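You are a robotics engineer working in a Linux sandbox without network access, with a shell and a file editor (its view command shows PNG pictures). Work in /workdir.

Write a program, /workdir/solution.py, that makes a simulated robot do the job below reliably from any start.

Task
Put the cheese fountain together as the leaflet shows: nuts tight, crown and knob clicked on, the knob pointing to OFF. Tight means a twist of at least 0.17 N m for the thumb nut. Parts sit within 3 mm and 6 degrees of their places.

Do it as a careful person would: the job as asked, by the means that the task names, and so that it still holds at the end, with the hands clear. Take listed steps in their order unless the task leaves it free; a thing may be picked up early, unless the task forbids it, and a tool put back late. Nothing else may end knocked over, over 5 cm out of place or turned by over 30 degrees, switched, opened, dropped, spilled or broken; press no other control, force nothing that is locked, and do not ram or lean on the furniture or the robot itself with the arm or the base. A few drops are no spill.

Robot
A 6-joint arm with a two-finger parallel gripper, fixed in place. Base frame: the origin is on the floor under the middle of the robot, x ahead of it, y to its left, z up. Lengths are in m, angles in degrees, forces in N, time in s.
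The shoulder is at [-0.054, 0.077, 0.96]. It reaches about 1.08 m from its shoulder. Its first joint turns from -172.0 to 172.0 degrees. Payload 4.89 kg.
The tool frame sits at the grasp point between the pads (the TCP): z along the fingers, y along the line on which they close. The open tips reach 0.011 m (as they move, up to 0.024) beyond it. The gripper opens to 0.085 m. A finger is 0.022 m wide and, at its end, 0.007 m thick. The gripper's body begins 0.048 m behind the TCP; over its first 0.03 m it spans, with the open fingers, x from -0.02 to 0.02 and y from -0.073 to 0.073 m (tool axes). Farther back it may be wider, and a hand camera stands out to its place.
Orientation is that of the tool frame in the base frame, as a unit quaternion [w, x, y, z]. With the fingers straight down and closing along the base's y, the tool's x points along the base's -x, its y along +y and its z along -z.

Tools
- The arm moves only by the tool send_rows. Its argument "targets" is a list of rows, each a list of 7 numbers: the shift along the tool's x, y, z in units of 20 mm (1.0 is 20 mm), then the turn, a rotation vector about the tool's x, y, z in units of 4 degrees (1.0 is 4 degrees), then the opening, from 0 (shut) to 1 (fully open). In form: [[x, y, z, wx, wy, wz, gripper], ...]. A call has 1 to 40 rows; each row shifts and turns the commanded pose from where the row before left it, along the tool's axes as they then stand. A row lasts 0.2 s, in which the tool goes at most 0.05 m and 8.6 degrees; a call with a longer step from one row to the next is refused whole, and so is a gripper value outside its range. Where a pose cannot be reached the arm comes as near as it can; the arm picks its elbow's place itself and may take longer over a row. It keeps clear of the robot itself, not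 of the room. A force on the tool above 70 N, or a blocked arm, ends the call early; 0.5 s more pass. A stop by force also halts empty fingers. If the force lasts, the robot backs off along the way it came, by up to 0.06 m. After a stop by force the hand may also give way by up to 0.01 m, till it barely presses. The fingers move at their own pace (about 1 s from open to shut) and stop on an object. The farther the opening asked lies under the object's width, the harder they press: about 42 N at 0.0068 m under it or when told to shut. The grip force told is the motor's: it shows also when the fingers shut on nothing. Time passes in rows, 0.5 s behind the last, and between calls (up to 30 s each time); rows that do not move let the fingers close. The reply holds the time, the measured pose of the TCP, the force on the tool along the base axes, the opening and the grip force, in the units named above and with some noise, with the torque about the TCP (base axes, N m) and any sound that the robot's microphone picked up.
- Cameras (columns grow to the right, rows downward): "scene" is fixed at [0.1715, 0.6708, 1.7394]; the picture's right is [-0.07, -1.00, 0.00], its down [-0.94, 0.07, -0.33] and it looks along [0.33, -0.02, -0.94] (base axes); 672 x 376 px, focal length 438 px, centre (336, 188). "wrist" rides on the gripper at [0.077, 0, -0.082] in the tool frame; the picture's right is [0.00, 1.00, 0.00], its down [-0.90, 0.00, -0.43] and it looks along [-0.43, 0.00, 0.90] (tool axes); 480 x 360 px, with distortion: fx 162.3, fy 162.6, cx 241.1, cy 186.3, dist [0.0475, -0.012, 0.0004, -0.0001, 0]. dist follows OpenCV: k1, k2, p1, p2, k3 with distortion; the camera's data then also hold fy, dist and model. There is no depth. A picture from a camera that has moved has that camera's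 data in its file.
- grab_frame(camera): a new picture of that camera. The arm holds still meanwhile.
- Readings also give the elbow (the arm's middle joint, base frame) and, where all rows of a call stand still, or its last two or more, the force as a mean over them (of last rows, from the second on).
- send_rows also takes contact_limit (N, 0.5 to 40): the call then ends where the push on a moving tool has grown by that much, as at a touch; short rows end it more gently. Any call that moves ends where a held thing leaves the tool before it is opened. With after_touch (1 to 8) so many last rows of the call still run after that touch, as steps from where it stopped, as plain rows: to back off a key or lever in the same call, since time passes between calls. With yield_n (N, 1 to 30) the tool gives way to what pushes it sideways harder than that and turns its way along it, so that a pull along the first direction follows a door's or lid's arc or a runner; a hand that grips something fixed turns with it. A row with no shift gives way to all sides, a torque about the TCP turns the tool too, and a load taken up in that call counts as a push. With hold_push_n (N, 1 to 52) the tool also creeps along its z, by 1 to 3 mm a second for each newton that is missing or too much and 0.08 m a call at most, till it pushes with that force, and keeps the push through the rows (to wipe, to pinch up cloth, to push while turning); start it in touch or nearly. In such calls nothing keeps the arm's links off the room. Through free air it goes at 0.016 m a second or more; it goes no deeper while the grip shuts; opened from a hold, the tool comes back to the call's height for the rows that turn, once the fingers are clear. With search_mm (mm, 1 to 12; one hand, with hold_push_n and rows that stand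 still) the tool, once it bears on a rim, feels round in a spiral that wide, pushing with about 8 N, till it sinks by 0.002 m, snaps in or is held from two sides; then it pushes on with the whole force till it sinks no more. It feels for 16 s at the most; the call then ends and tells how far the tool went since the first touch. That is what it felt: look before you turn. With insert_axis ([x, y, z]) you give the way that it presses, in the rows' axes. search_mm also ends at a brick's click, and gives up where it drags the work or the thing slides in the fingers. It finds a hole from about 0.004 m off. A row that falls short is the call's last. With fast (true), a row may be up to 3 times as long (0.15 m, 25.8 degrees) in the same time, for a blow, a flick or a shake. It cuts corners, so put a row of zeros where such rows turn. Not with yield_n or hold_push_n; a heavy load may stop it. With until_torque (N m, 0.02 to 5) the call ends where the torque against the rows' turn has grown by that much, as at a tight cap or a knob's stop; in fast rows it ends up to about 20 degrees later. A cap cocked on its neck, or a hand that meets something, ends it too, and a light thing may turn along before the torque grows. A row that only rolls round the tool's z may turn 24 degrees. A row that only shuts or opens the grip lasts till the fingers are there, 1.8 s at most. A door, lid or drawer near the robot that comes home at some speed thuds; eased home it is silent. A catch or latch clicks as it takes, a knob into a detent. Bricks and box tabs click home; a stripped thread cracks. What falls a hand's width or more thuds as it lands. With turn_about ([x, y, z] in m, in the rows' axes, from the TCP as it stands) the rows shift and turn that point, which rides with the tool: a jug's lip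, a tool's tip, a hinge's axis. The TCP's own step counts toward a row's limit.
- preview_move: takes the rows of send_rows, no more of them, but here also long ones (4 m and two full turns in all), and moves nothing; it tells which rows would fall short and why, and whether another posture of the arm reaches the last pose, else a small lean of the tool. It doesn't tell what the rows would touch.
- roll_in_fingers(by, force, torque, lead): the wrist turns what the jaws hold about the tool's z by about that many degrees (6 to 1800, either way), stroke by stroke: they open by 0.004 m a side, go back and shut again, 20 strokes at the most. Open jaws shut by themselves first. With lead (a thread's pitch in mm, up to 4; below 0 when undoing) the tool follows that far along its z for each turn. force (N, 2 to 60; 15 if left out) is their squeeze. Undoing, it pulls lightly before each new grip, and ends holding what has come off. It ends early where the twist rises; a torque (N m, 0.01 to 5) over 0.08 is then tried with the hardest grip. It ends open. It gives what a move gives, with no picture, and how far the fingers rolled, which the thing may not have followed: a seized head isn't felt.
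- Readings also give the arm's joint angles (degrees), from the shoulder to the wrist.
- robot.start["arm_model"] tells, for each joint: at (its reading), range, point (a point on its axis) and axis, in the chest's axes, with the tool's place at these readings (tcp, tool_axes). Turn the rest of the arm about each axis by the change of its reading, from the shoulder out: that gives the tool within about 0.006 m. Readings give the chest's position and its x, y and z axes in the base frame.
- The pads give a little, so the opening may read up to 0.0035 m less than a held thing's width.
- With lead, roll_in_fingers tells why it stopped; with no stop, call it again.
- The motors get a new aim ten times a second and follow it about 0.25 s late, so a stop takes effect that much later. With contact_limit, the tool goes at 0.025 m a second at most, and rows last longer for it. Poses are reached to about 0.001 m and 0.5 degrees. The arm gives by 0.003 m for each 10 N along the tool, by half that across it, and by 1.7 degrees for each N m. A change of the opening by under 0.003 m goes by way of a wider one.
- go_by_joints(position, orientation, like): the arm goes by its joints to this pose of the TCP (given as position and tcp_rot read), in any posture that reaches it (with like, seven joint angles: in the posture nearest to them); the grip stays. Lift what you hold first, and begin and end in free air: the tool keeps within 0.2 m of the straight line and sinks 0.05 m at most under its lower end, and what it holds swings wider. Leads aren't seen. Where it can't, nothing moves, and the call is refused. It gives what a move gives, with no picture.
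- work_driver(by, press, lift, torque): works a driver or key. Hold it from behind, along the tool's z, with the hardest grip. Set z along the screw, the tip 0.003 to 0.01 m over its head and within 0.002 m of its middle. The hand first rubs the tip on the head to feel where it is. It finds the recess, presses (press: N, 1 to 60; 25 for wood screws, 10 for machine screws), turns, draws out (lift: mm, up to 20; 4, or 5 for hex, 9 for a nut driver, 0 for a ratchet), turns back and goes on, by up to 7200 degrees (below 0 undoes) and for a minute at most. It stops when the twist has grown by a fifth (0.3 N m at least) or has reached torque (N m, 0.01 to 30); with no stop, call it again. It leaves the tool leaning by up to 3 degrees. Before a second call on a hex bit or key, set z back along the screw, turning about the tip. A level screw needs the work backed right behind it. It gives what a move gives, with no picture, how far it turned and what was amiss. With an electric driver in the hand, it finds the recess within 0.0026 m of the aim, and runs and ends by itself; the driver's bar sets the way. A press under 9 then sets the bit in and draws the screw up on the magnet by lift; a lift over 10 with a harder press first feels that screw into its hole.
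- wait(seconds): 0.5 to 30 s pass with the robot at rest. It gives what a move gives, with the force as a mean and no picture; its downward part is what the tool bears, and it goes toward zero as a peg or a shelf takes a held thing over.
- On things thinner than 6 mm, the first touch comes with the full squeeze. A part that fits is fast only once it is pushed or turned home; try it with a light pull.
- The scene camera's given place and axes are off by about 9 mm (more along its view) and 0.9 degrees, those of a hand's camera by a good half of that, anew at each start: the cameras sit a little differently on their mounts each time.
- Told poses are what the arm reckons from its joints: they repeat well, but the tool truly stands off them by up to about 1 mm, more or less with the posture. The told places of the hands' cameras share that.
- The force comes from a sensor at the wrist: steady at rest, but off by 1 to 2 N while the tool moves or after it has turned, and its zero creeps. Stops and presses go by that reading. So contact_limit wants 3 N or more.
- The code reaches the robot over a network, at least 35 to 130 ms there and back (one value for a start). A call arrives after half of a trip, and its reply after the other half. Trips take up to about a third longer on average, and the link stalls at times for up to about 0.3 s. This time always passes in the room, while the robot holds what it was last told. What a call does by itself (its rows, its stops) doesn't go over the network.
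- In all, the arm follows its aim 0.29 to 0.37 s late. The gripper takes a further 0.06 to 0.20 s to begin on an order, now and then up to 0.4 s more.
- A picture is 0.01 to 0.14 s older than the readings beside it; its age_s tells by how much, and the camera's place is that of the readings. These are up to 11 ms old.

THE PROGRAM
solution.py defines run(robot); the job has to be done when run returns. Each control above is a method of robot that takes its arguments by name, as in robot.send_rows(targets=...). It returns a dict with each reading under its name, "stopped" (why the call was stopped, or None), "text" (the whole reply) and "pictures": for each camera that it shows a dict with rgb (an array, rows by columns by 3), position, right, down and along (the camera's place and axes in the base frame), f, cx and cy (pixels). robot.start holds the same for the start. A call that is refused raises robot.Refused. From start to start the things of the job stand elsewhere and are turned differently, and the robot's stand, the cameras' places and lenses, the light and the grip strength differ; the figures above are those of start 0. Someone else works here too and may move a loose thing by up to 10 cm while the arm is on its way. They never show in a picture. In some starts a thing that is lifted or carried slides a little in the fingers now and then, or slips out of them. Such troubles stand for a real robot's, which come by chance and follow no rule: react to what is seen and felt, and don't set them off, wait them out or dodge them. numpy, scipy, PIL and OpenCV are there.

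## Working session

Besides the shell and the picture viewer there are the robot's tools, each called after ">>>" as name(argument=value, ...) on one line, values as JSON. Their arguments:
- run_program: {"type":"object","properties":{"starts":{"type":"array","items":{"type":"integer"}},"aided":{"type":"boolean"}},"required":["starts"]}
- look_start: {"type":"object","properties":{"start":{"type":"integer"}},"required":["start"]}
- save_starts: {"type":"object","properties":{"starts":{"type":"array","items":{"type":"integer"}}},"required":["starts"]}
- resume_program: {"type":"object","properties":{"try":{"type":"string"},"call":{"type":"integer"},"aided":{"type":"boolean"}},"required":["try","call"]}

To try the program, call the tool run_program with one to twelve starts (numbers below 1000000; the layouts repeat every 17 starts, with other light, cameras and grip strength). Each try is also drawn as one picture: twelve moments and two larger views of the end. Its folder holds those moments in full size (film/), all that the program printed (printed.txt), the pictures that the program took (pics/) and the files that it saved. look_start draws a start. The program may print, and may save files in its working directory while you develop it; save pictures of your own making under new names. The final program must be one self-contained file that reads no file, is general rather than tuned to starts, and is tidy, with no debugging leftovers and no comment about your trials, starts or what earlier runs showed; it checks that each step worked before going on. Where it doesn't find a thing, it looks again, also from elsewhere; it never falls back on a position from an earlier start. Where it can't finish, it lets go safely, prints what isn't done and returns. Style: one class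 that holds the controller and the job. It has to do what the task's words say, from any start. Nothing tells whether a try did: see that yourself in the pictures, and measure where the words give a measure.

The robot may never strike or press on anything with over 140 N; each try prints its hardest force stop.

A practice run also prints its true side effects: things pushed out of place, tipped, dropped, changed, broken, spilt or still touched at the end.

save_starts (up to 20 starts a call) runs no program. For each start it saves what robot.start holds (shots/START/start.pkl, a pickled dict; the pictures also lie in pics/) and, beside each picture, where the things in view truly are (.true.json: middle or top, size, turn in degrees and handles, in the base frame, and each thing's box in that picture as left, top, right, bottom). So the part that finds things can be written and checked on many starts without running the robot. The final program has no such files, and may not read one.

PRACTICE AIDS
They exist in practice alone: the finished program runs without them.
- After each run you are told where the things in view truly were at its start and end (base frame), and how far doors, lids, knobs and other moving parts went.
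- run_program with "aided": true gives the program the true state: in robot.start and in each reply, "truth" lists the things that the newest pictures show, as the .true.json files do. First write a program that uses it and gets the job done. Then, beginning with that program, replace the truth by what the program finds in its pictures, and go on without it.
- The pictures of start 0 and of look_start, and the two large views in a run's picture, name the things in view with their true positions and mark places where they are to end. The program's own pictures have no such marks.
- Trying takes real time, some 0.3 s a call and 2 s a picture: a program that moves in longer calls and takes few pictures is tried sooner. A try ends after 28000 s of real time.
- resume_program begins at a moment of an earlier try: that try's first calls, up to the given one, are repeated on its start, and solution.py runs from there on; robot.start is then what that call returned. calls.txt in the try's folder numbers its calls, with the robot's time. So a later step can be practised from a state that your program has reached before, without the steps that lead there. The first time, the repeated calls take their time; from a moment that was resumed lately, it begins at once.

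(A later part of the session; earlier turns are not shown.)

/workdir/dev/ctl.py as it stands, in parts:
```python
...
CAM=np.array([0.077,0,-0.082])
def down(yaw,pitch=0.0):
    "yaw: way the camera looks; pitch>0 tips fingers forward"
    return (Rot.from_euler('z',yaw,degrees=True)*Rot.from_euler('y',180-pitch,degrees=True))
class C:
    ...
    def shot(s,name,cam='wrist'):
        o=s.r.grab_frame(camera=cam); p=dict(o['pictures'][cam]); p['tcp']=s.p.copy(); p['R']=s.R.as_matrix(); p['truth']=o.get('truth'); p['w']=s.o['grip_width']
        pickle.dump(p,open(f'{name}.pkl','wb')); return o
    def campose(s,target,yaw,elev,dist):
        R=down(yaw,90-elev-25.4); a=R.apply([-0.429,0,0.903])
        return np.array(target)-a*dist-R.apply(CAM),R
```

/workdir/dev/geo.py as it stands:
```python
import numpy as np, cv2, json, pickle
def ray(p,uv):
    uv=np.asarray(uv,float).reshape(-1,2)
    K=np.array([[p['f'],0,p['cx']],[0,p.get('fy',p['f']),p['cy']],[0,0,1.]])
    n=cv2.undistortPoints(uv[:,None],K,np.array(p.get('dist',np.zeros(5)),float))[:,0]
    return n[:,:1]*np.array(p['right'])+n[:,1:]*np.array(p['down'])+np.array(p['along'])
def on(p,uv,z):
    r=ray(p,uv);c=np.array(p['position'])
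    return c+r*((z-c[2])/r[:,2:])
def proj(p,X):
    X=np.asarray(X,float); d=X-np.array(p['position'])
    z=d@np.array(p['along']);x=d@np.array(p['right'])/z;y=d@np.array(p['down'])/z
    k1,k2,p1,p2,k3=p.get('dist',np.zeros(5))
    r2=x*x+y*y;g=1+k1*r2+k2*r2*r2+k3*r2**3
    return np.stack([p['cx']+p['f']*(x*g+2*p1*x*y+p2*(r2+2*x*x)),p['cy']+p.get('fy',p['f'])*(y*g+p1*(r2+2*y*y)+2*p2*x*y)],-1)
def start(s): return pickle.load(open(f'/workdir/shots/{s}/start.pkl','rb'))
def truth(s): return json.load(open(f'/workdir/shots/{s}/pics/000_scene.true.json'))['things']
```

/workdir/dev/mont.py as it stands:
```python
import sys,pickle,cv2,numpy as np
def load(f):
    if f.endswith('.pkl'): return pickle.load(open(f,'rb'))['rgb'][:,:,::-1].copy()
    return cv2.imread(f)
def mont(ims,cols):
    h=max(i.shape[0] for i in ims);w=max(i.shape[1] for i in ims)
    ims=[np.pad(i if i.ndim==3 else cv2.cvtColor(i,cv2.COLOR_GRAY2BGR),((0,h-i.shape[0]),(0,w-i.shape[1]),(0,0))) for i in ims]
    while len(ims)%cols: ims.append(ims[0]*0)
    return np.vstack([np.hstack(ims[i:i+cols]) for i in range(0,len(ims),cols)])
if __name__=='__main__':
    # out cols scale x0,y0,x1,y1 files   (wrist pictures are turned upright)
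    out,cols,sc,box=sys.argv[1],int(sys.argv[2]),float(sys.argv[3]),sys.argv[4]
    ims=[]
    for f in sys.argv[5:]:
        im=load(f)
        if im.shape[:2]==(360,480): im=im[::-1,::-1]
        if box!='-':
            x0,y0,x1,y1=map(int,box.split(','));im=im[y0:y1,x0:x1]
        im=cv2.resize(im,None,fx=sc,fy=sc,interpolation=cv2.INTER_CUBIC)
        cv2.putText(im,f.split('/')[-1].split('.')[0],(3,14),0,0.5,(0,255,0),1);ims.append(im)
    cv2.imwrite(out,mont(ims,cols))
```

View /workdir/v/a.png

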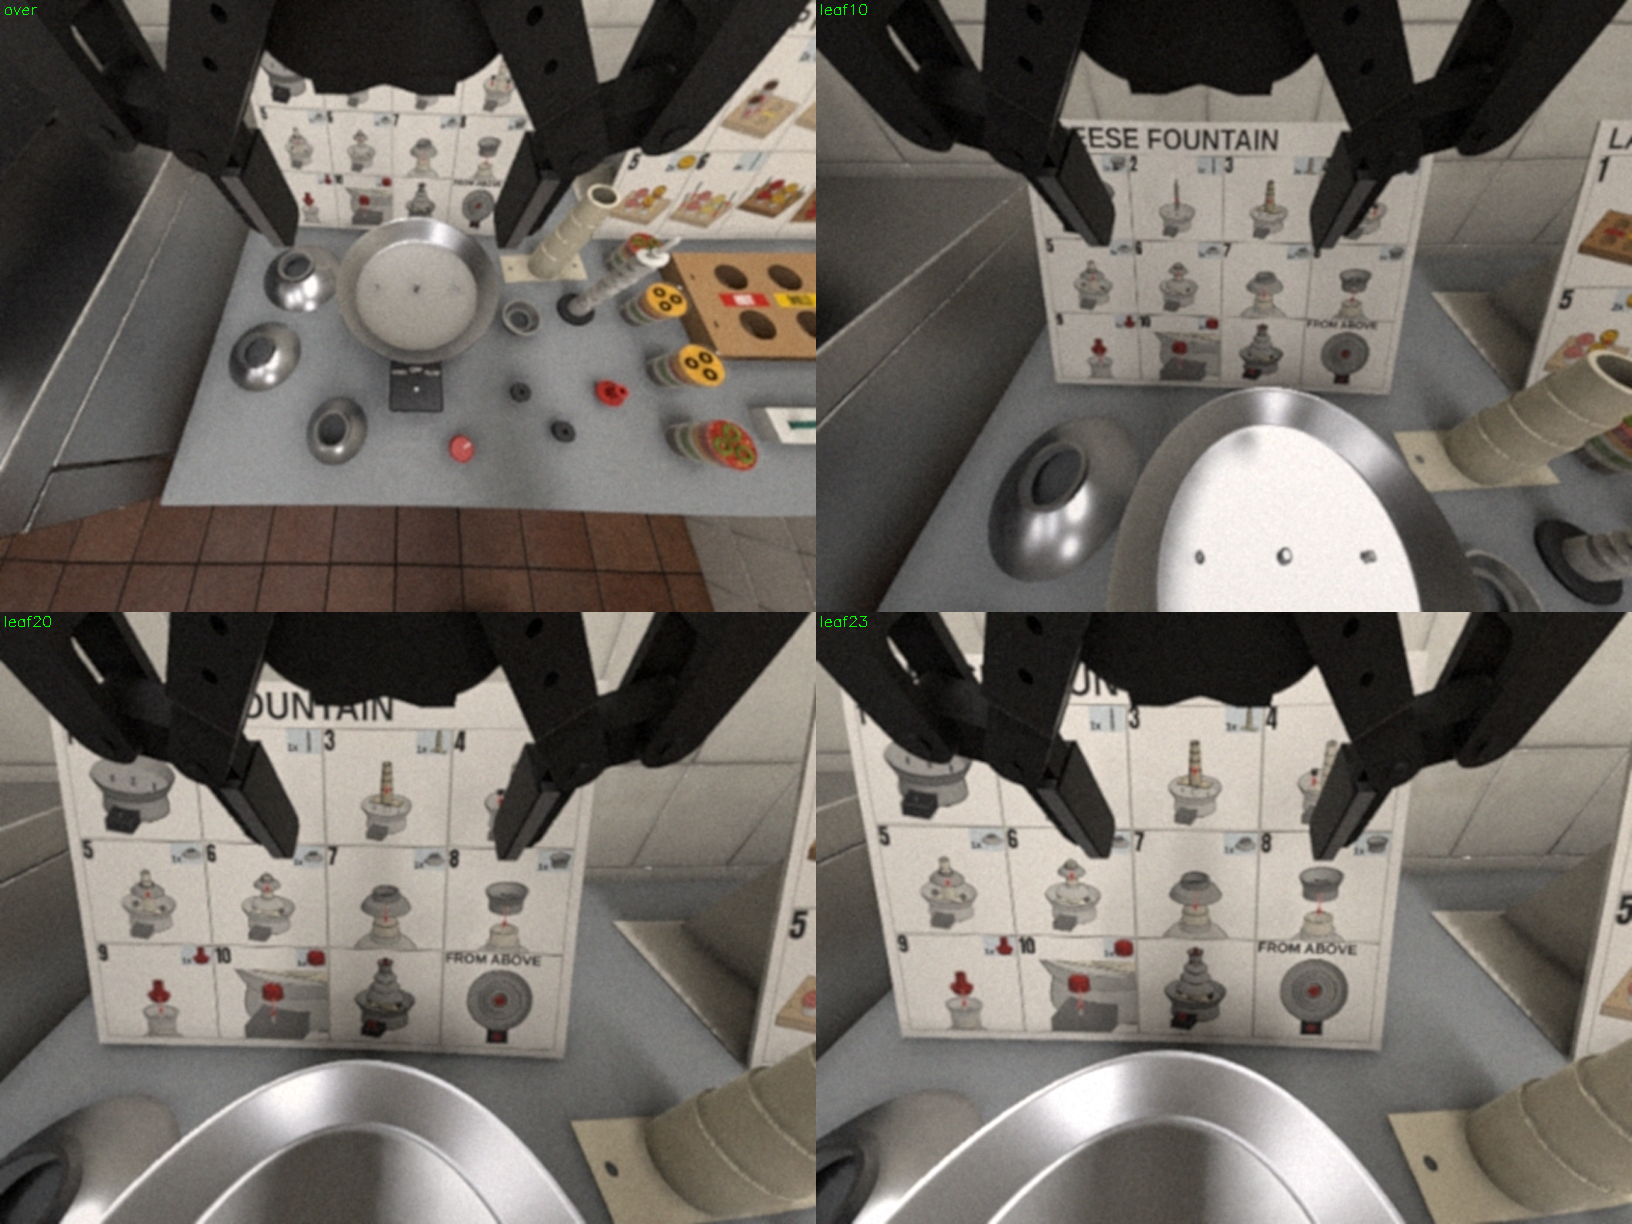

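```bash
cd /workdir; cat >> dev/ctl.py <<'EOF'
def ik(p,R):
    M=R.as_matrix(); z=M[:,2]; W=np.array(p)-0.2417*z-[0.06,0,0.96]
    r=np.hypot(W[0],W[1]); q1=np.arctan2(W[1],W[0])-np.arcsin(0.134/r)
    fw=np.array([np.cos(q1),np.sin(q1),0]); n=np.array([-fw[1],fw[0],0])
    e=np.cross(z,n); e/=np.linalg.norm(e); W1=W-0.1*e
    d=np.hypot(W1@fw,W1[2])
    q6=np.degrees(np.arctan2(np.cross(e,-M[:,0])@z,e@-M[:,0]))
    return d,np.degrees(q1),np.degrees(np.arccos(z@n)),q6,W1[2]+0.96
EOF
cd dev; python3 -c "
from ctl import *
import geo
print(ik([0.1894,0.4308,1.0444],down(0)))
for p,q in [([0.5974, 0.8445, 0.9598],[0.207, -0.363, 0.904, 0.085]),([0.4422, 0.8341, 1.0455],[0.103, -0.375, 0.92, 0.042])]:
    print(ik(p,Rot.from_quat([*q[1:],q[0]])))
for s in (0,1,8,11): print(geo.start(s)['arm_model'])
"
cat > e2.py <<'EOF'
def run(robot):
    c=C(robot)
    T={}
    for t in robot.start['truth']: T.setdefault(t['name'],t)
    def go(p,R):
        k=ik(p,R)
        if k[0]>0.812: print('far',p,k); return False
        c.go(p,R); return True
    # calibration views
    for i,(p,y,pt) in enumerate([([0.36,0.62,1.08],45,0),([0.36,0.62,1.05],0,0),([0.36,0.62,1.05],-45,0),([0.42,0.56,1.02],45,30),([0.3,0.72,1.0],45,30),([0.3,0.72,1.0],90,0),([0.36,0.66,1.0],135,0),([0.36,0.66,0.9],90,0),([0.4,0.66,0.9],45,20),([0.4,0.62,0.9],10,0)]):
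        if go(p,down(y,pt)): c.shot(f'cal{i}')
    def views(name,tgt,vs):
        for i,(y,el,d) in enumerate(vs):
            p,R=c.campose(tgt,y,el,d)
            if i==0: go([*c.p[:2],1.0],c.R); go([*p[:2],1.0],R)
            if go(p,R): c.shot(f'{name}{i}')
    def over(name,tgt,vs):
        # camera straight placement: camera at back/up offsets from target
        for i,(y,pt,back,up) in enumerate(vs):
            R=down(y,pt); cam=np.array(tgt)+[-back*np.cos(np.radians(y)),-back*np.sin(np.radians(y)),up]; p=cam-R.apply(CAM)
            if i==0: go([*c.p[:2],max(1.0,c.p[2])],c.R); go([*p[:2],max(1.0,p[2])],R)
            if go(p,R): c.shot(f'{name}{i}')
    xy=lambda n:np.array(T[n]['centre'][:2])
    u=np.array([.707,.707]); b=xy('fountain base')+0.0245*u
    over('bowl',[*b,0.81],[(45,20,0.03,0.1),(45,45,0.06,0.075),(45,45,0.02,0.07),(20,40,0.06,0.08),(70,40,0.06,0.08),(45,45,0.13,0.08)])
    k=b-0.132*u
    over('panel',[*k,0.78],[(45,20,0.03,0.14),(45,45,0.03,0.09),(45,45,0.08,0.09),(45,0,0.09,0.12),(45,45,0.12,0.05)])
    for n,nm,y in [('heat knob','knob',20),('thumb nut','nut',50),('auger bearing','bear',70),('fountain crown','crown',50),('small fountain tier','small',75),('medium fountain tier','med',60),('large fountain tier','large',70)]:
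        z=T[n]['foot_top_z'][1]
        over(nm,[*xy(n),z],[(y,10,0.08,0.12),(y,30,0.11,0.08),(y,45,0.11,0.06)]+([(y,45,0.01,0.075),(y,45,0.05,0.06)] if nm in('knob','nut','bear','small') else []))
    over('auger',[*xy('auger'),0.93],[(45,20,0.07,0.10),(45,45,0.06,0.06),(45,45,0.15,0.05),(45,45,0.15,-0.02),(45,45,0.15,-0.10),(45,45,0.115,-0.10),(45,45,0.115,-0.03),(45,45,0.15,-0.03)])
    over('tower',[*xy('fountain tower'),0.908],[(50,30,0.07,0.10),(50,45,0.02,0.08),(50,45,0.11,0.05)])
    go([*c.p[:2],1.05],c.R)
EOF
cd ..; cat dev/ctl.py dev/e2.py > solution.py
```

```text
(np.float64(0.46350827828277996), np.float64(55.94968072600194), np.float64(90.00000000000001), np.float64(55.94968072600193), np.float64(1.2861))
(np.float64(0.8172615721098162), np.float64(50.504325832707586), np.float64(92.74565394904678), np.float64(6.12122096592033), np.float64(1.1338462978132466))
(np.float64(0.8167183760364402), np.float64(57.76529957600836), np.float64(92.93888535133571), np.float64(13.092463327303975), np.float64(1.2596741660944106))
{'at': [55.94, -6.88, 0.0, 110.96, 104.04, 90.0, 55.93], 'range': [[-170.0, 170.0], [-95.0, 112.0], [0.0, 0.0], [2.0, 164.0], [-66.0, 273.0], [-170.0, 170.0], [-175.0, 175.0]], 'point': [[0.06, 0.0, 0.0], [-0.0543, 0.0773, 0.0], [-0.0543, 0.0773, 0.0], [0.0257, -0.0382, 0.4219], [0.2387, 0.2768, 0.3265], [0.1334, 0.3479, 0.3265], [0.1894, 0.4307, 0.2264]], 'axis': [[0.0, 0.0, 1.0], [-0.8284, 0.5601, 0.0], [0.0, 0.0, 0.0], [-0.8284, 0.5601, 0.0], [0.8284, -0.5601, 0.0], [-0.5601, -0.8284, 0.0009], [-0.0006, -0.0007, -1.0]], 'slides': [False, False, False, False, False, False, False], 'tcp': [0.1893, 0.4306, 0.0844], 'tool_axes': [[-1.0, -0.0002, 0.0006], [-0.0002, 1.0, -0.0007], [-0.0006, -0.0007, -1.0]]}
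{'at': [86.18, -7.48, 0.0, 112.57, 105.18, 90.12, 86.29], 'range': [[-170.0, 170.0], [-95.0, 112.0], [0.0, 0.0], [2.0, 164.0], [-66.0, 273.0], [-170.0, 170.0], [-175.0, 175.0]], 'point': [[0.06, 0.0, 0.0], [-0.0777, 0.0092, 0.0], [-0.0777, 0.0092, 0.0], [0.0493, -0.0548, 0.4214], [0.0745, 0.3229, 0.3193], [-0.0522, 0.3313, 0.3193], [-0.0453, 0.4313, 0.2195]], 'axis': [[0.0, 0.0, 1.0], [-0.9978, 0.0666, 0.0], [0.0, 0.0, 0.0], [-0.9978, 0.0666, 0.0], [0.9978, -0.0666, 0.0], [-0.0666, -0.9978, -0.0016], [0.0022, 0.0014, -1.0]], 'slides': [False, False, False, False, False, False, False], 'tcp': [-0.045, 0.4315, 0.0774], 'tool_axes': [[-1.0, 0.0019, -0.0022], [0.0019, 1.0, 0.0014], [0.0022, 0.0014, -1.0]]}
{'at': [5.69, 2.48, 0.0, 102.75, 105.22, 90.05, 5.68], 'range': [[-170.0, 170.0], [-95.0, 112.0], [0.0, 0.0], [2.0, 164.0], [-66.0, 273.0], [-170.0, 170.0], [-175.0, 175.0]], 'point': [[0.06, 0.0, 0.0], [0.0463, 0.1373, 0.0], [0.0463, 0.1373, 0.0], [0.0776, 0.0088, 0.4246], [0.454, 0.0463, 0.3216], [0.4414, 0.1727, 0.3216], [0.5409, 0.1825, 0.2216]], 'axis': [[0.0, 0.0, 1.0], [-0.0992, 0.9951, 0.0], [0.0, 0.0, 0.0], [-0.0992, 0.9951, 0.0], [0.0992, -0.9951, 0.0], [-0.9951, -0.0992, 0.0002], [-0.0001, -0.0008, -1.0]], 'slides': [False, False, False, False, False, False, False], 'tcp': [0.5409, 0.1824, 0.0796], 'tool_axes': [[-1.0, -0.0003, 0.0001], [-0.0003, 1.0, -0.0008], [-0.0001, -0.0008, -1.0]]}
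{'at': [-3.91, 3.42, 0.0, 101.39, 104.9, 90.07, -3.89], 'range': [[-170.0, 170.0], [-95.0, 112.0], [0.0, 0.0], [2.0, 164.0], [-66.0, 273.0], [-170.0, 170.0], [-175.0, 175.0]], 'point': [[0.06, 0.0, 0.0], [0.0694, 0.1377, 0.0], [0.0694, 0.1377, 0.0], [0.0858, 0.0053, 0.4242], [0.4639, -0.0206, 0.324], [0.4725, 0.1061, 0.324], [0.5724, 0.0992, 0.2241]], 'axis': [[0.0, 0.0, 1.0], [0.0681, 0.9977, 0.0], [0.0, 0.0, 0.0], [0.0681, 0.9977, 0.0], [-0.0681, -0.9977, 0.0], [-0.9977, 0.0681, -0.0015], [0.0014, -0.0013, -1.0]], 'slides': [False, False, False, False, False, False, False], 'tcp': [0.5726, 0.099, 0.0821], 'tool_axes': [[-1.0, 0.0002, -0.0014], [0.0002, 1.0, -0.0013], [0.0014, -0.0013, -1.0]]}
```

>>> run_program(starts=[0], aided=true)

```text
start 0: the program ran to its end; ended at 129 s after 142 calls; force stops 0; side effects: none; picture: runs/003_start0/film.png
truly, at the start (base frame, m): fountain base middle [0.465, 0.741, 0.789], turned -45.0 degrees; auger middle [0.667, 0.576, 0.839], turned -48.0 degrees; fountain tower middle [0.698, 0.658, 0.824], turned -42.0 degrees; large fountain tier middle [0.387, 0.94, 0.758], turned -45.0 degrees; medium fountain tier middle [0.265, 0.866, 0.756], turned -44.0 degrees; small fountain tier middle [0.279, 0.708, 0.755], turned -46.0 degrees; auger bearing middle [0.584, 0.477, 0.757], turned 8.0 degrees; thumb nut middle [0.494, 0.497, 0.751], turned 20.0 degrees; thumb nut middle [0.494, 0.563, 0.751], turned 146.0 degrees; fountain crown middle [0.583, 0.628, 0.753], turned -60.0 degrees; heat knob middle [0.383, 0.575, 0.749], turned -103.0 degrees
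truly, at the end (base frame, m): fountain base middle [0.473, 0.743, 0.789], turned -41.0 degrees; auger middle [0.667, 0.576, 0.839], turned -49.0 degrees; fountain tower middle [0.698, 0.658, 0.824], turned -42.0 degrees; large fountain tier middle [0.387, 0.94, 0.758], turned -45.0 degrees; medium fountain tier middle [0.216, 0.803, 0.756], turned -46.0 degrees; small fountain tier middle [0.279, 0.708, 0.755], turned -46.0 degrees; auger bearing middle [0.584, 0.477, 0.757], turned 8.0 degrees; thumb nut middle [0.494, 0.497, 0.751], turned 20.0 degrees; thumb nut middle [0.494, 0.563, 0.751], turned 146.0 degrees; fountain crown middle [0.583, 0.628, 0.753], turned -60.0 degrees; heat knob middle [0.383, 0.575, 0.749], turned -103.0 degrees; hot dip cup middle [0.79, 0.568, 0.774], turned -45.0 degrees; mild dip cup middle [0.723, 0.507, 0.774], turned 55.0 degrees; auger rest middle [0.667, 0.576, 0.754], turned -48.0 degrees; mild dip cup middle [0.665, 0.438, 0.774], turned 105.0 degrees; fountain leaflet middle [0.636, 0.965, 0.873], turned -48.0 degrees
short 0.003993043273583944 0.8804044887652075 t: 53.3
position: [0.4788, 0.6081, 0.826]
tcp_rot: [0.374, -0.166, 0.91, 0.062]
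force: [-4.7, -5.8, -2.0]
wrist_torque: [-0.46, -0.01, 0.11]
grip_width: 0.0847
grasp_force: 0.1
joint angles: [52.1, 44.9, 0.0, 101.6, 186.3, 112.1, 23.4]
elbow: [0.2391, 0.241, 1.261]
joints allow a turn about the tool's z of: [150.0, -200.0]
chest position: [0.0, 0.0001, 0.96]
chest axes: [[1.0, -0.0001, -0.0001], [0.0001, 1.0, 0.0], [0.0001, 0.0, 1.0]]
short 0.004429728393784038 0.7725397930291616 t: 54.4
position: [0.442, 0.599, 0.818]
tcp_rot: [0.379, -0.156, 0.909, 0.071]
force: [-1.7, 1.5, 3.5]
wrist_torque: [-0.28, 0.18, -0.15]
grip_width: 0.0851
grasp_force: 0.1
joint angles: [54.5, 44.3, 0.0, 106.1, 190.4, 113.6, 26.3]
elbow: [0.2271, 0.2461, 1.264]
joints allow a turn about the tool's z of: [140.0, -200.0]
chest position: [-0.0001, 0.0001, 0.96]
chest axes: [[1.0, 0.0, 0.0], [0.0, 1.0, 0.0], [0.0, 0.0, 1.0]]
far [np.float64(0.3904439196924619), np.float64(0.9494620915894539), 1.0] (np.float64(0.894354820275925), np.float64(62.8501277790942), np.float64(88.76156109836309), np.float64(-7.042348575228704), np.float64(1.2207942197213897))
far [0.3904 0.9495 0.8296] (np.float64(0.8602505734971311), np.float64(62.8501277790942), np.float64(88.76156109836309), np.float64(-7.042348575228704), np.float64(1.0504108936547423))
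```

```bash
cd /workdir; R=runs/003_start0; python3 dev/mont.py v/a.png 3 1.35 20,60,460,360 $R/bowl{0,1,2,3,4,5}.pkl $R/panel{0,1,2,3,4}.pkl
```

```text
(no output)
```

View /workdir/v/a.png

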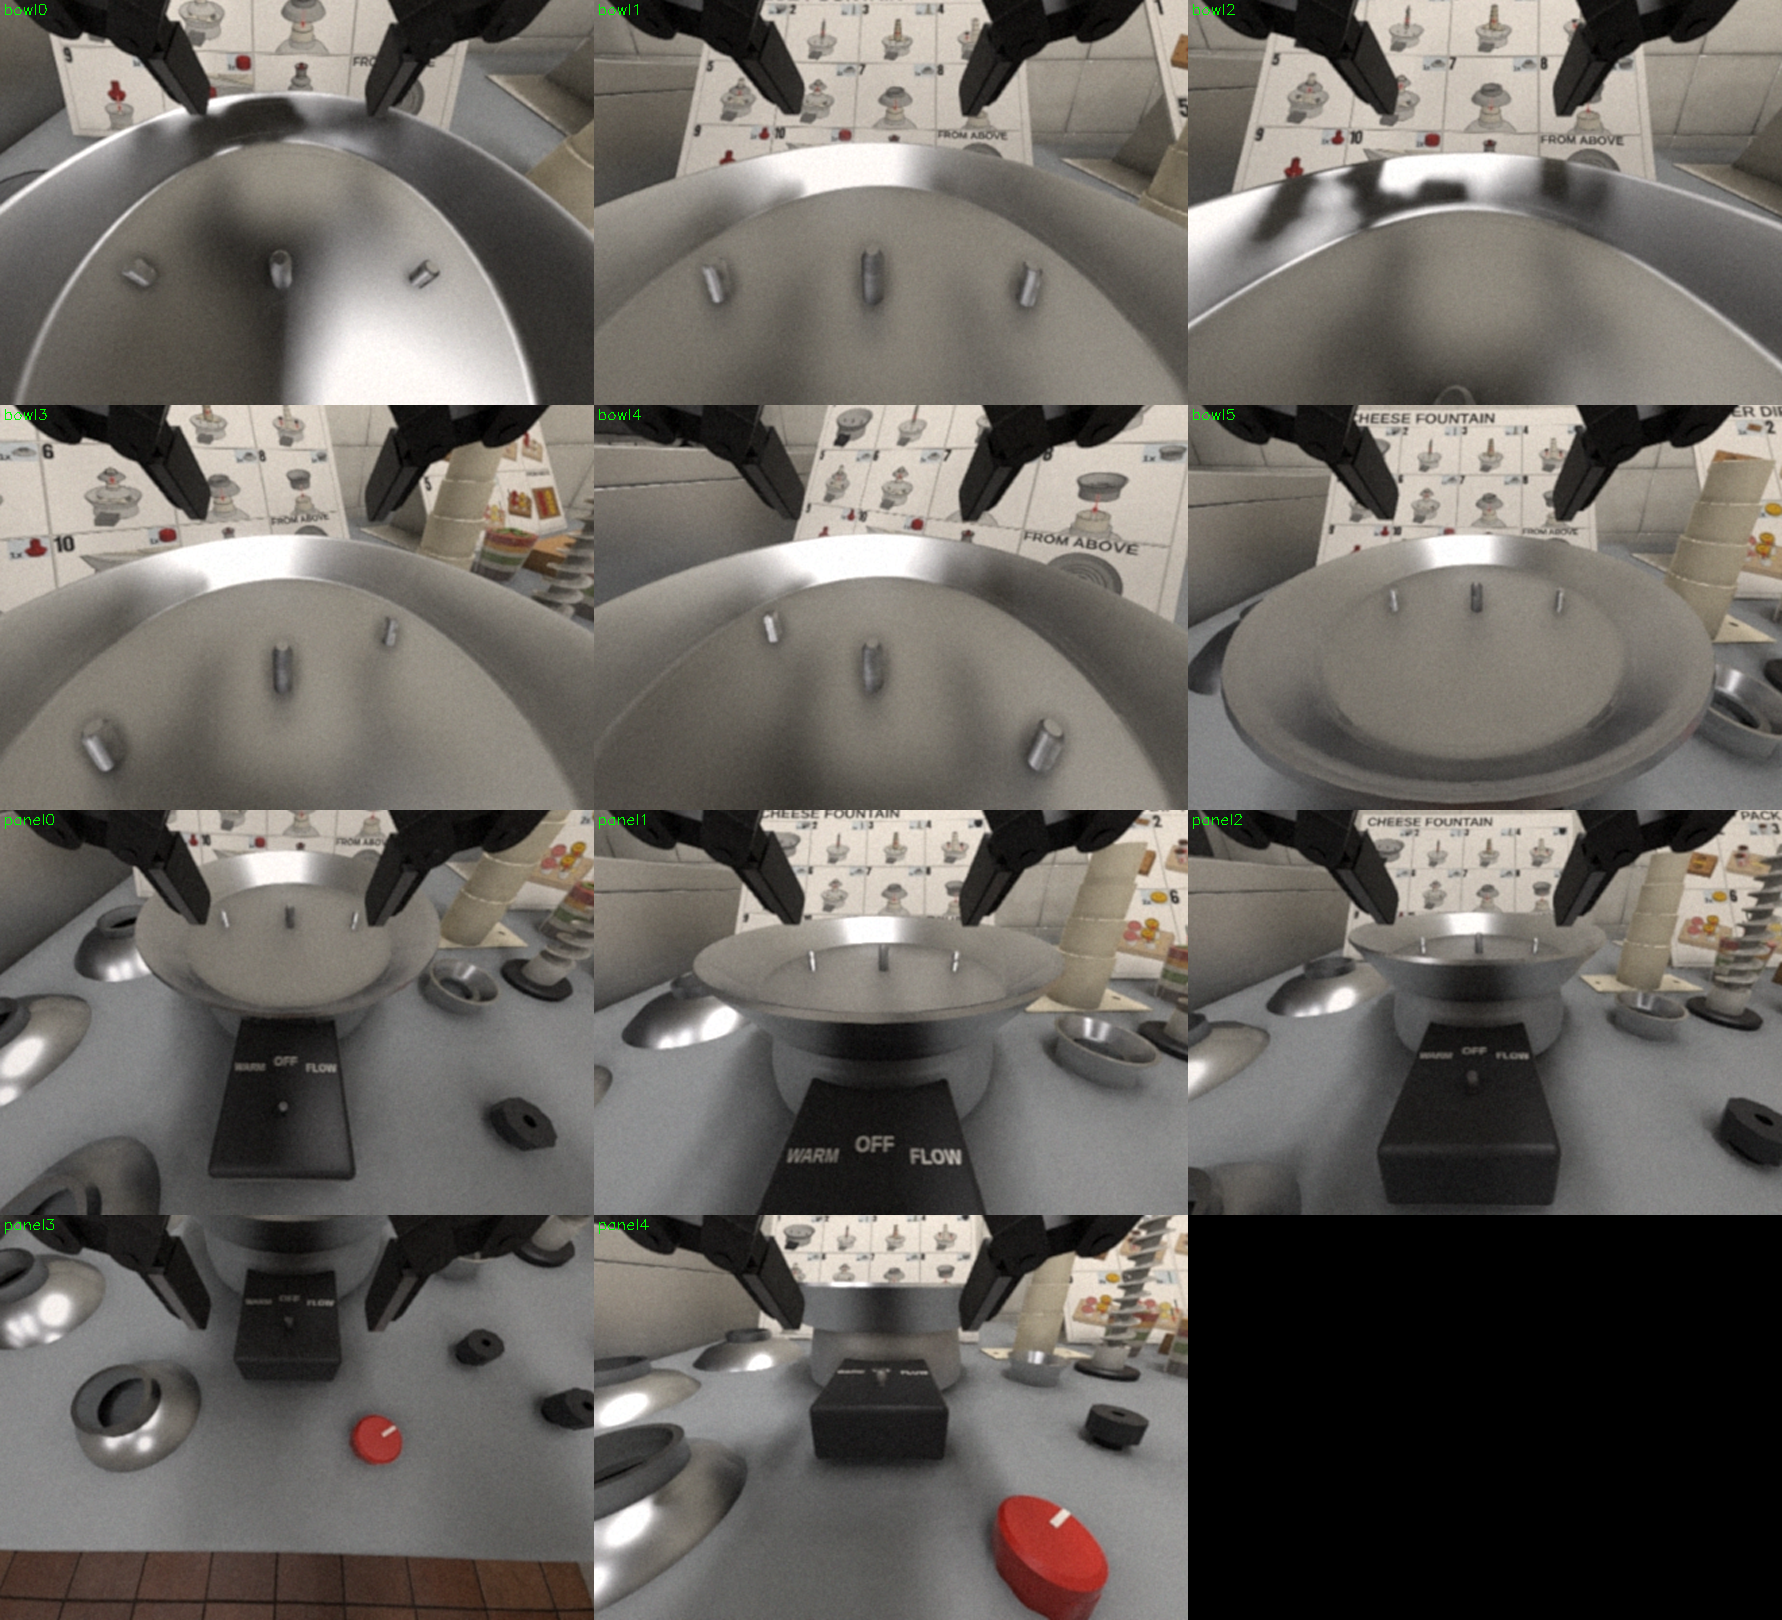

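```bash
cd /workdir; R=runs/003_start0; python3 dev/mont.py v/a.png 5 1.9 150,110,330,360 $R/knob{0,1,2,3,4}.pkl $R/nut{0,1,2,3,4}.pkl $R/bear{0,1,2,3,4}.pkl;  python3 dev/mont.py v/b.png 6 1.8 160,60,320,360 $R/auger{0,1,2,3,4,5,6,7}.pkl $R/tower{0,1,2}.pkl; python3 dev/mont.py v/c.png 4 1.8 120,110,360,300 $R/crown?.pkl $R/small{0,1,2,4}.pkl $R/med?.pkl $R/large?.pkl
```

```text
(no output)
```

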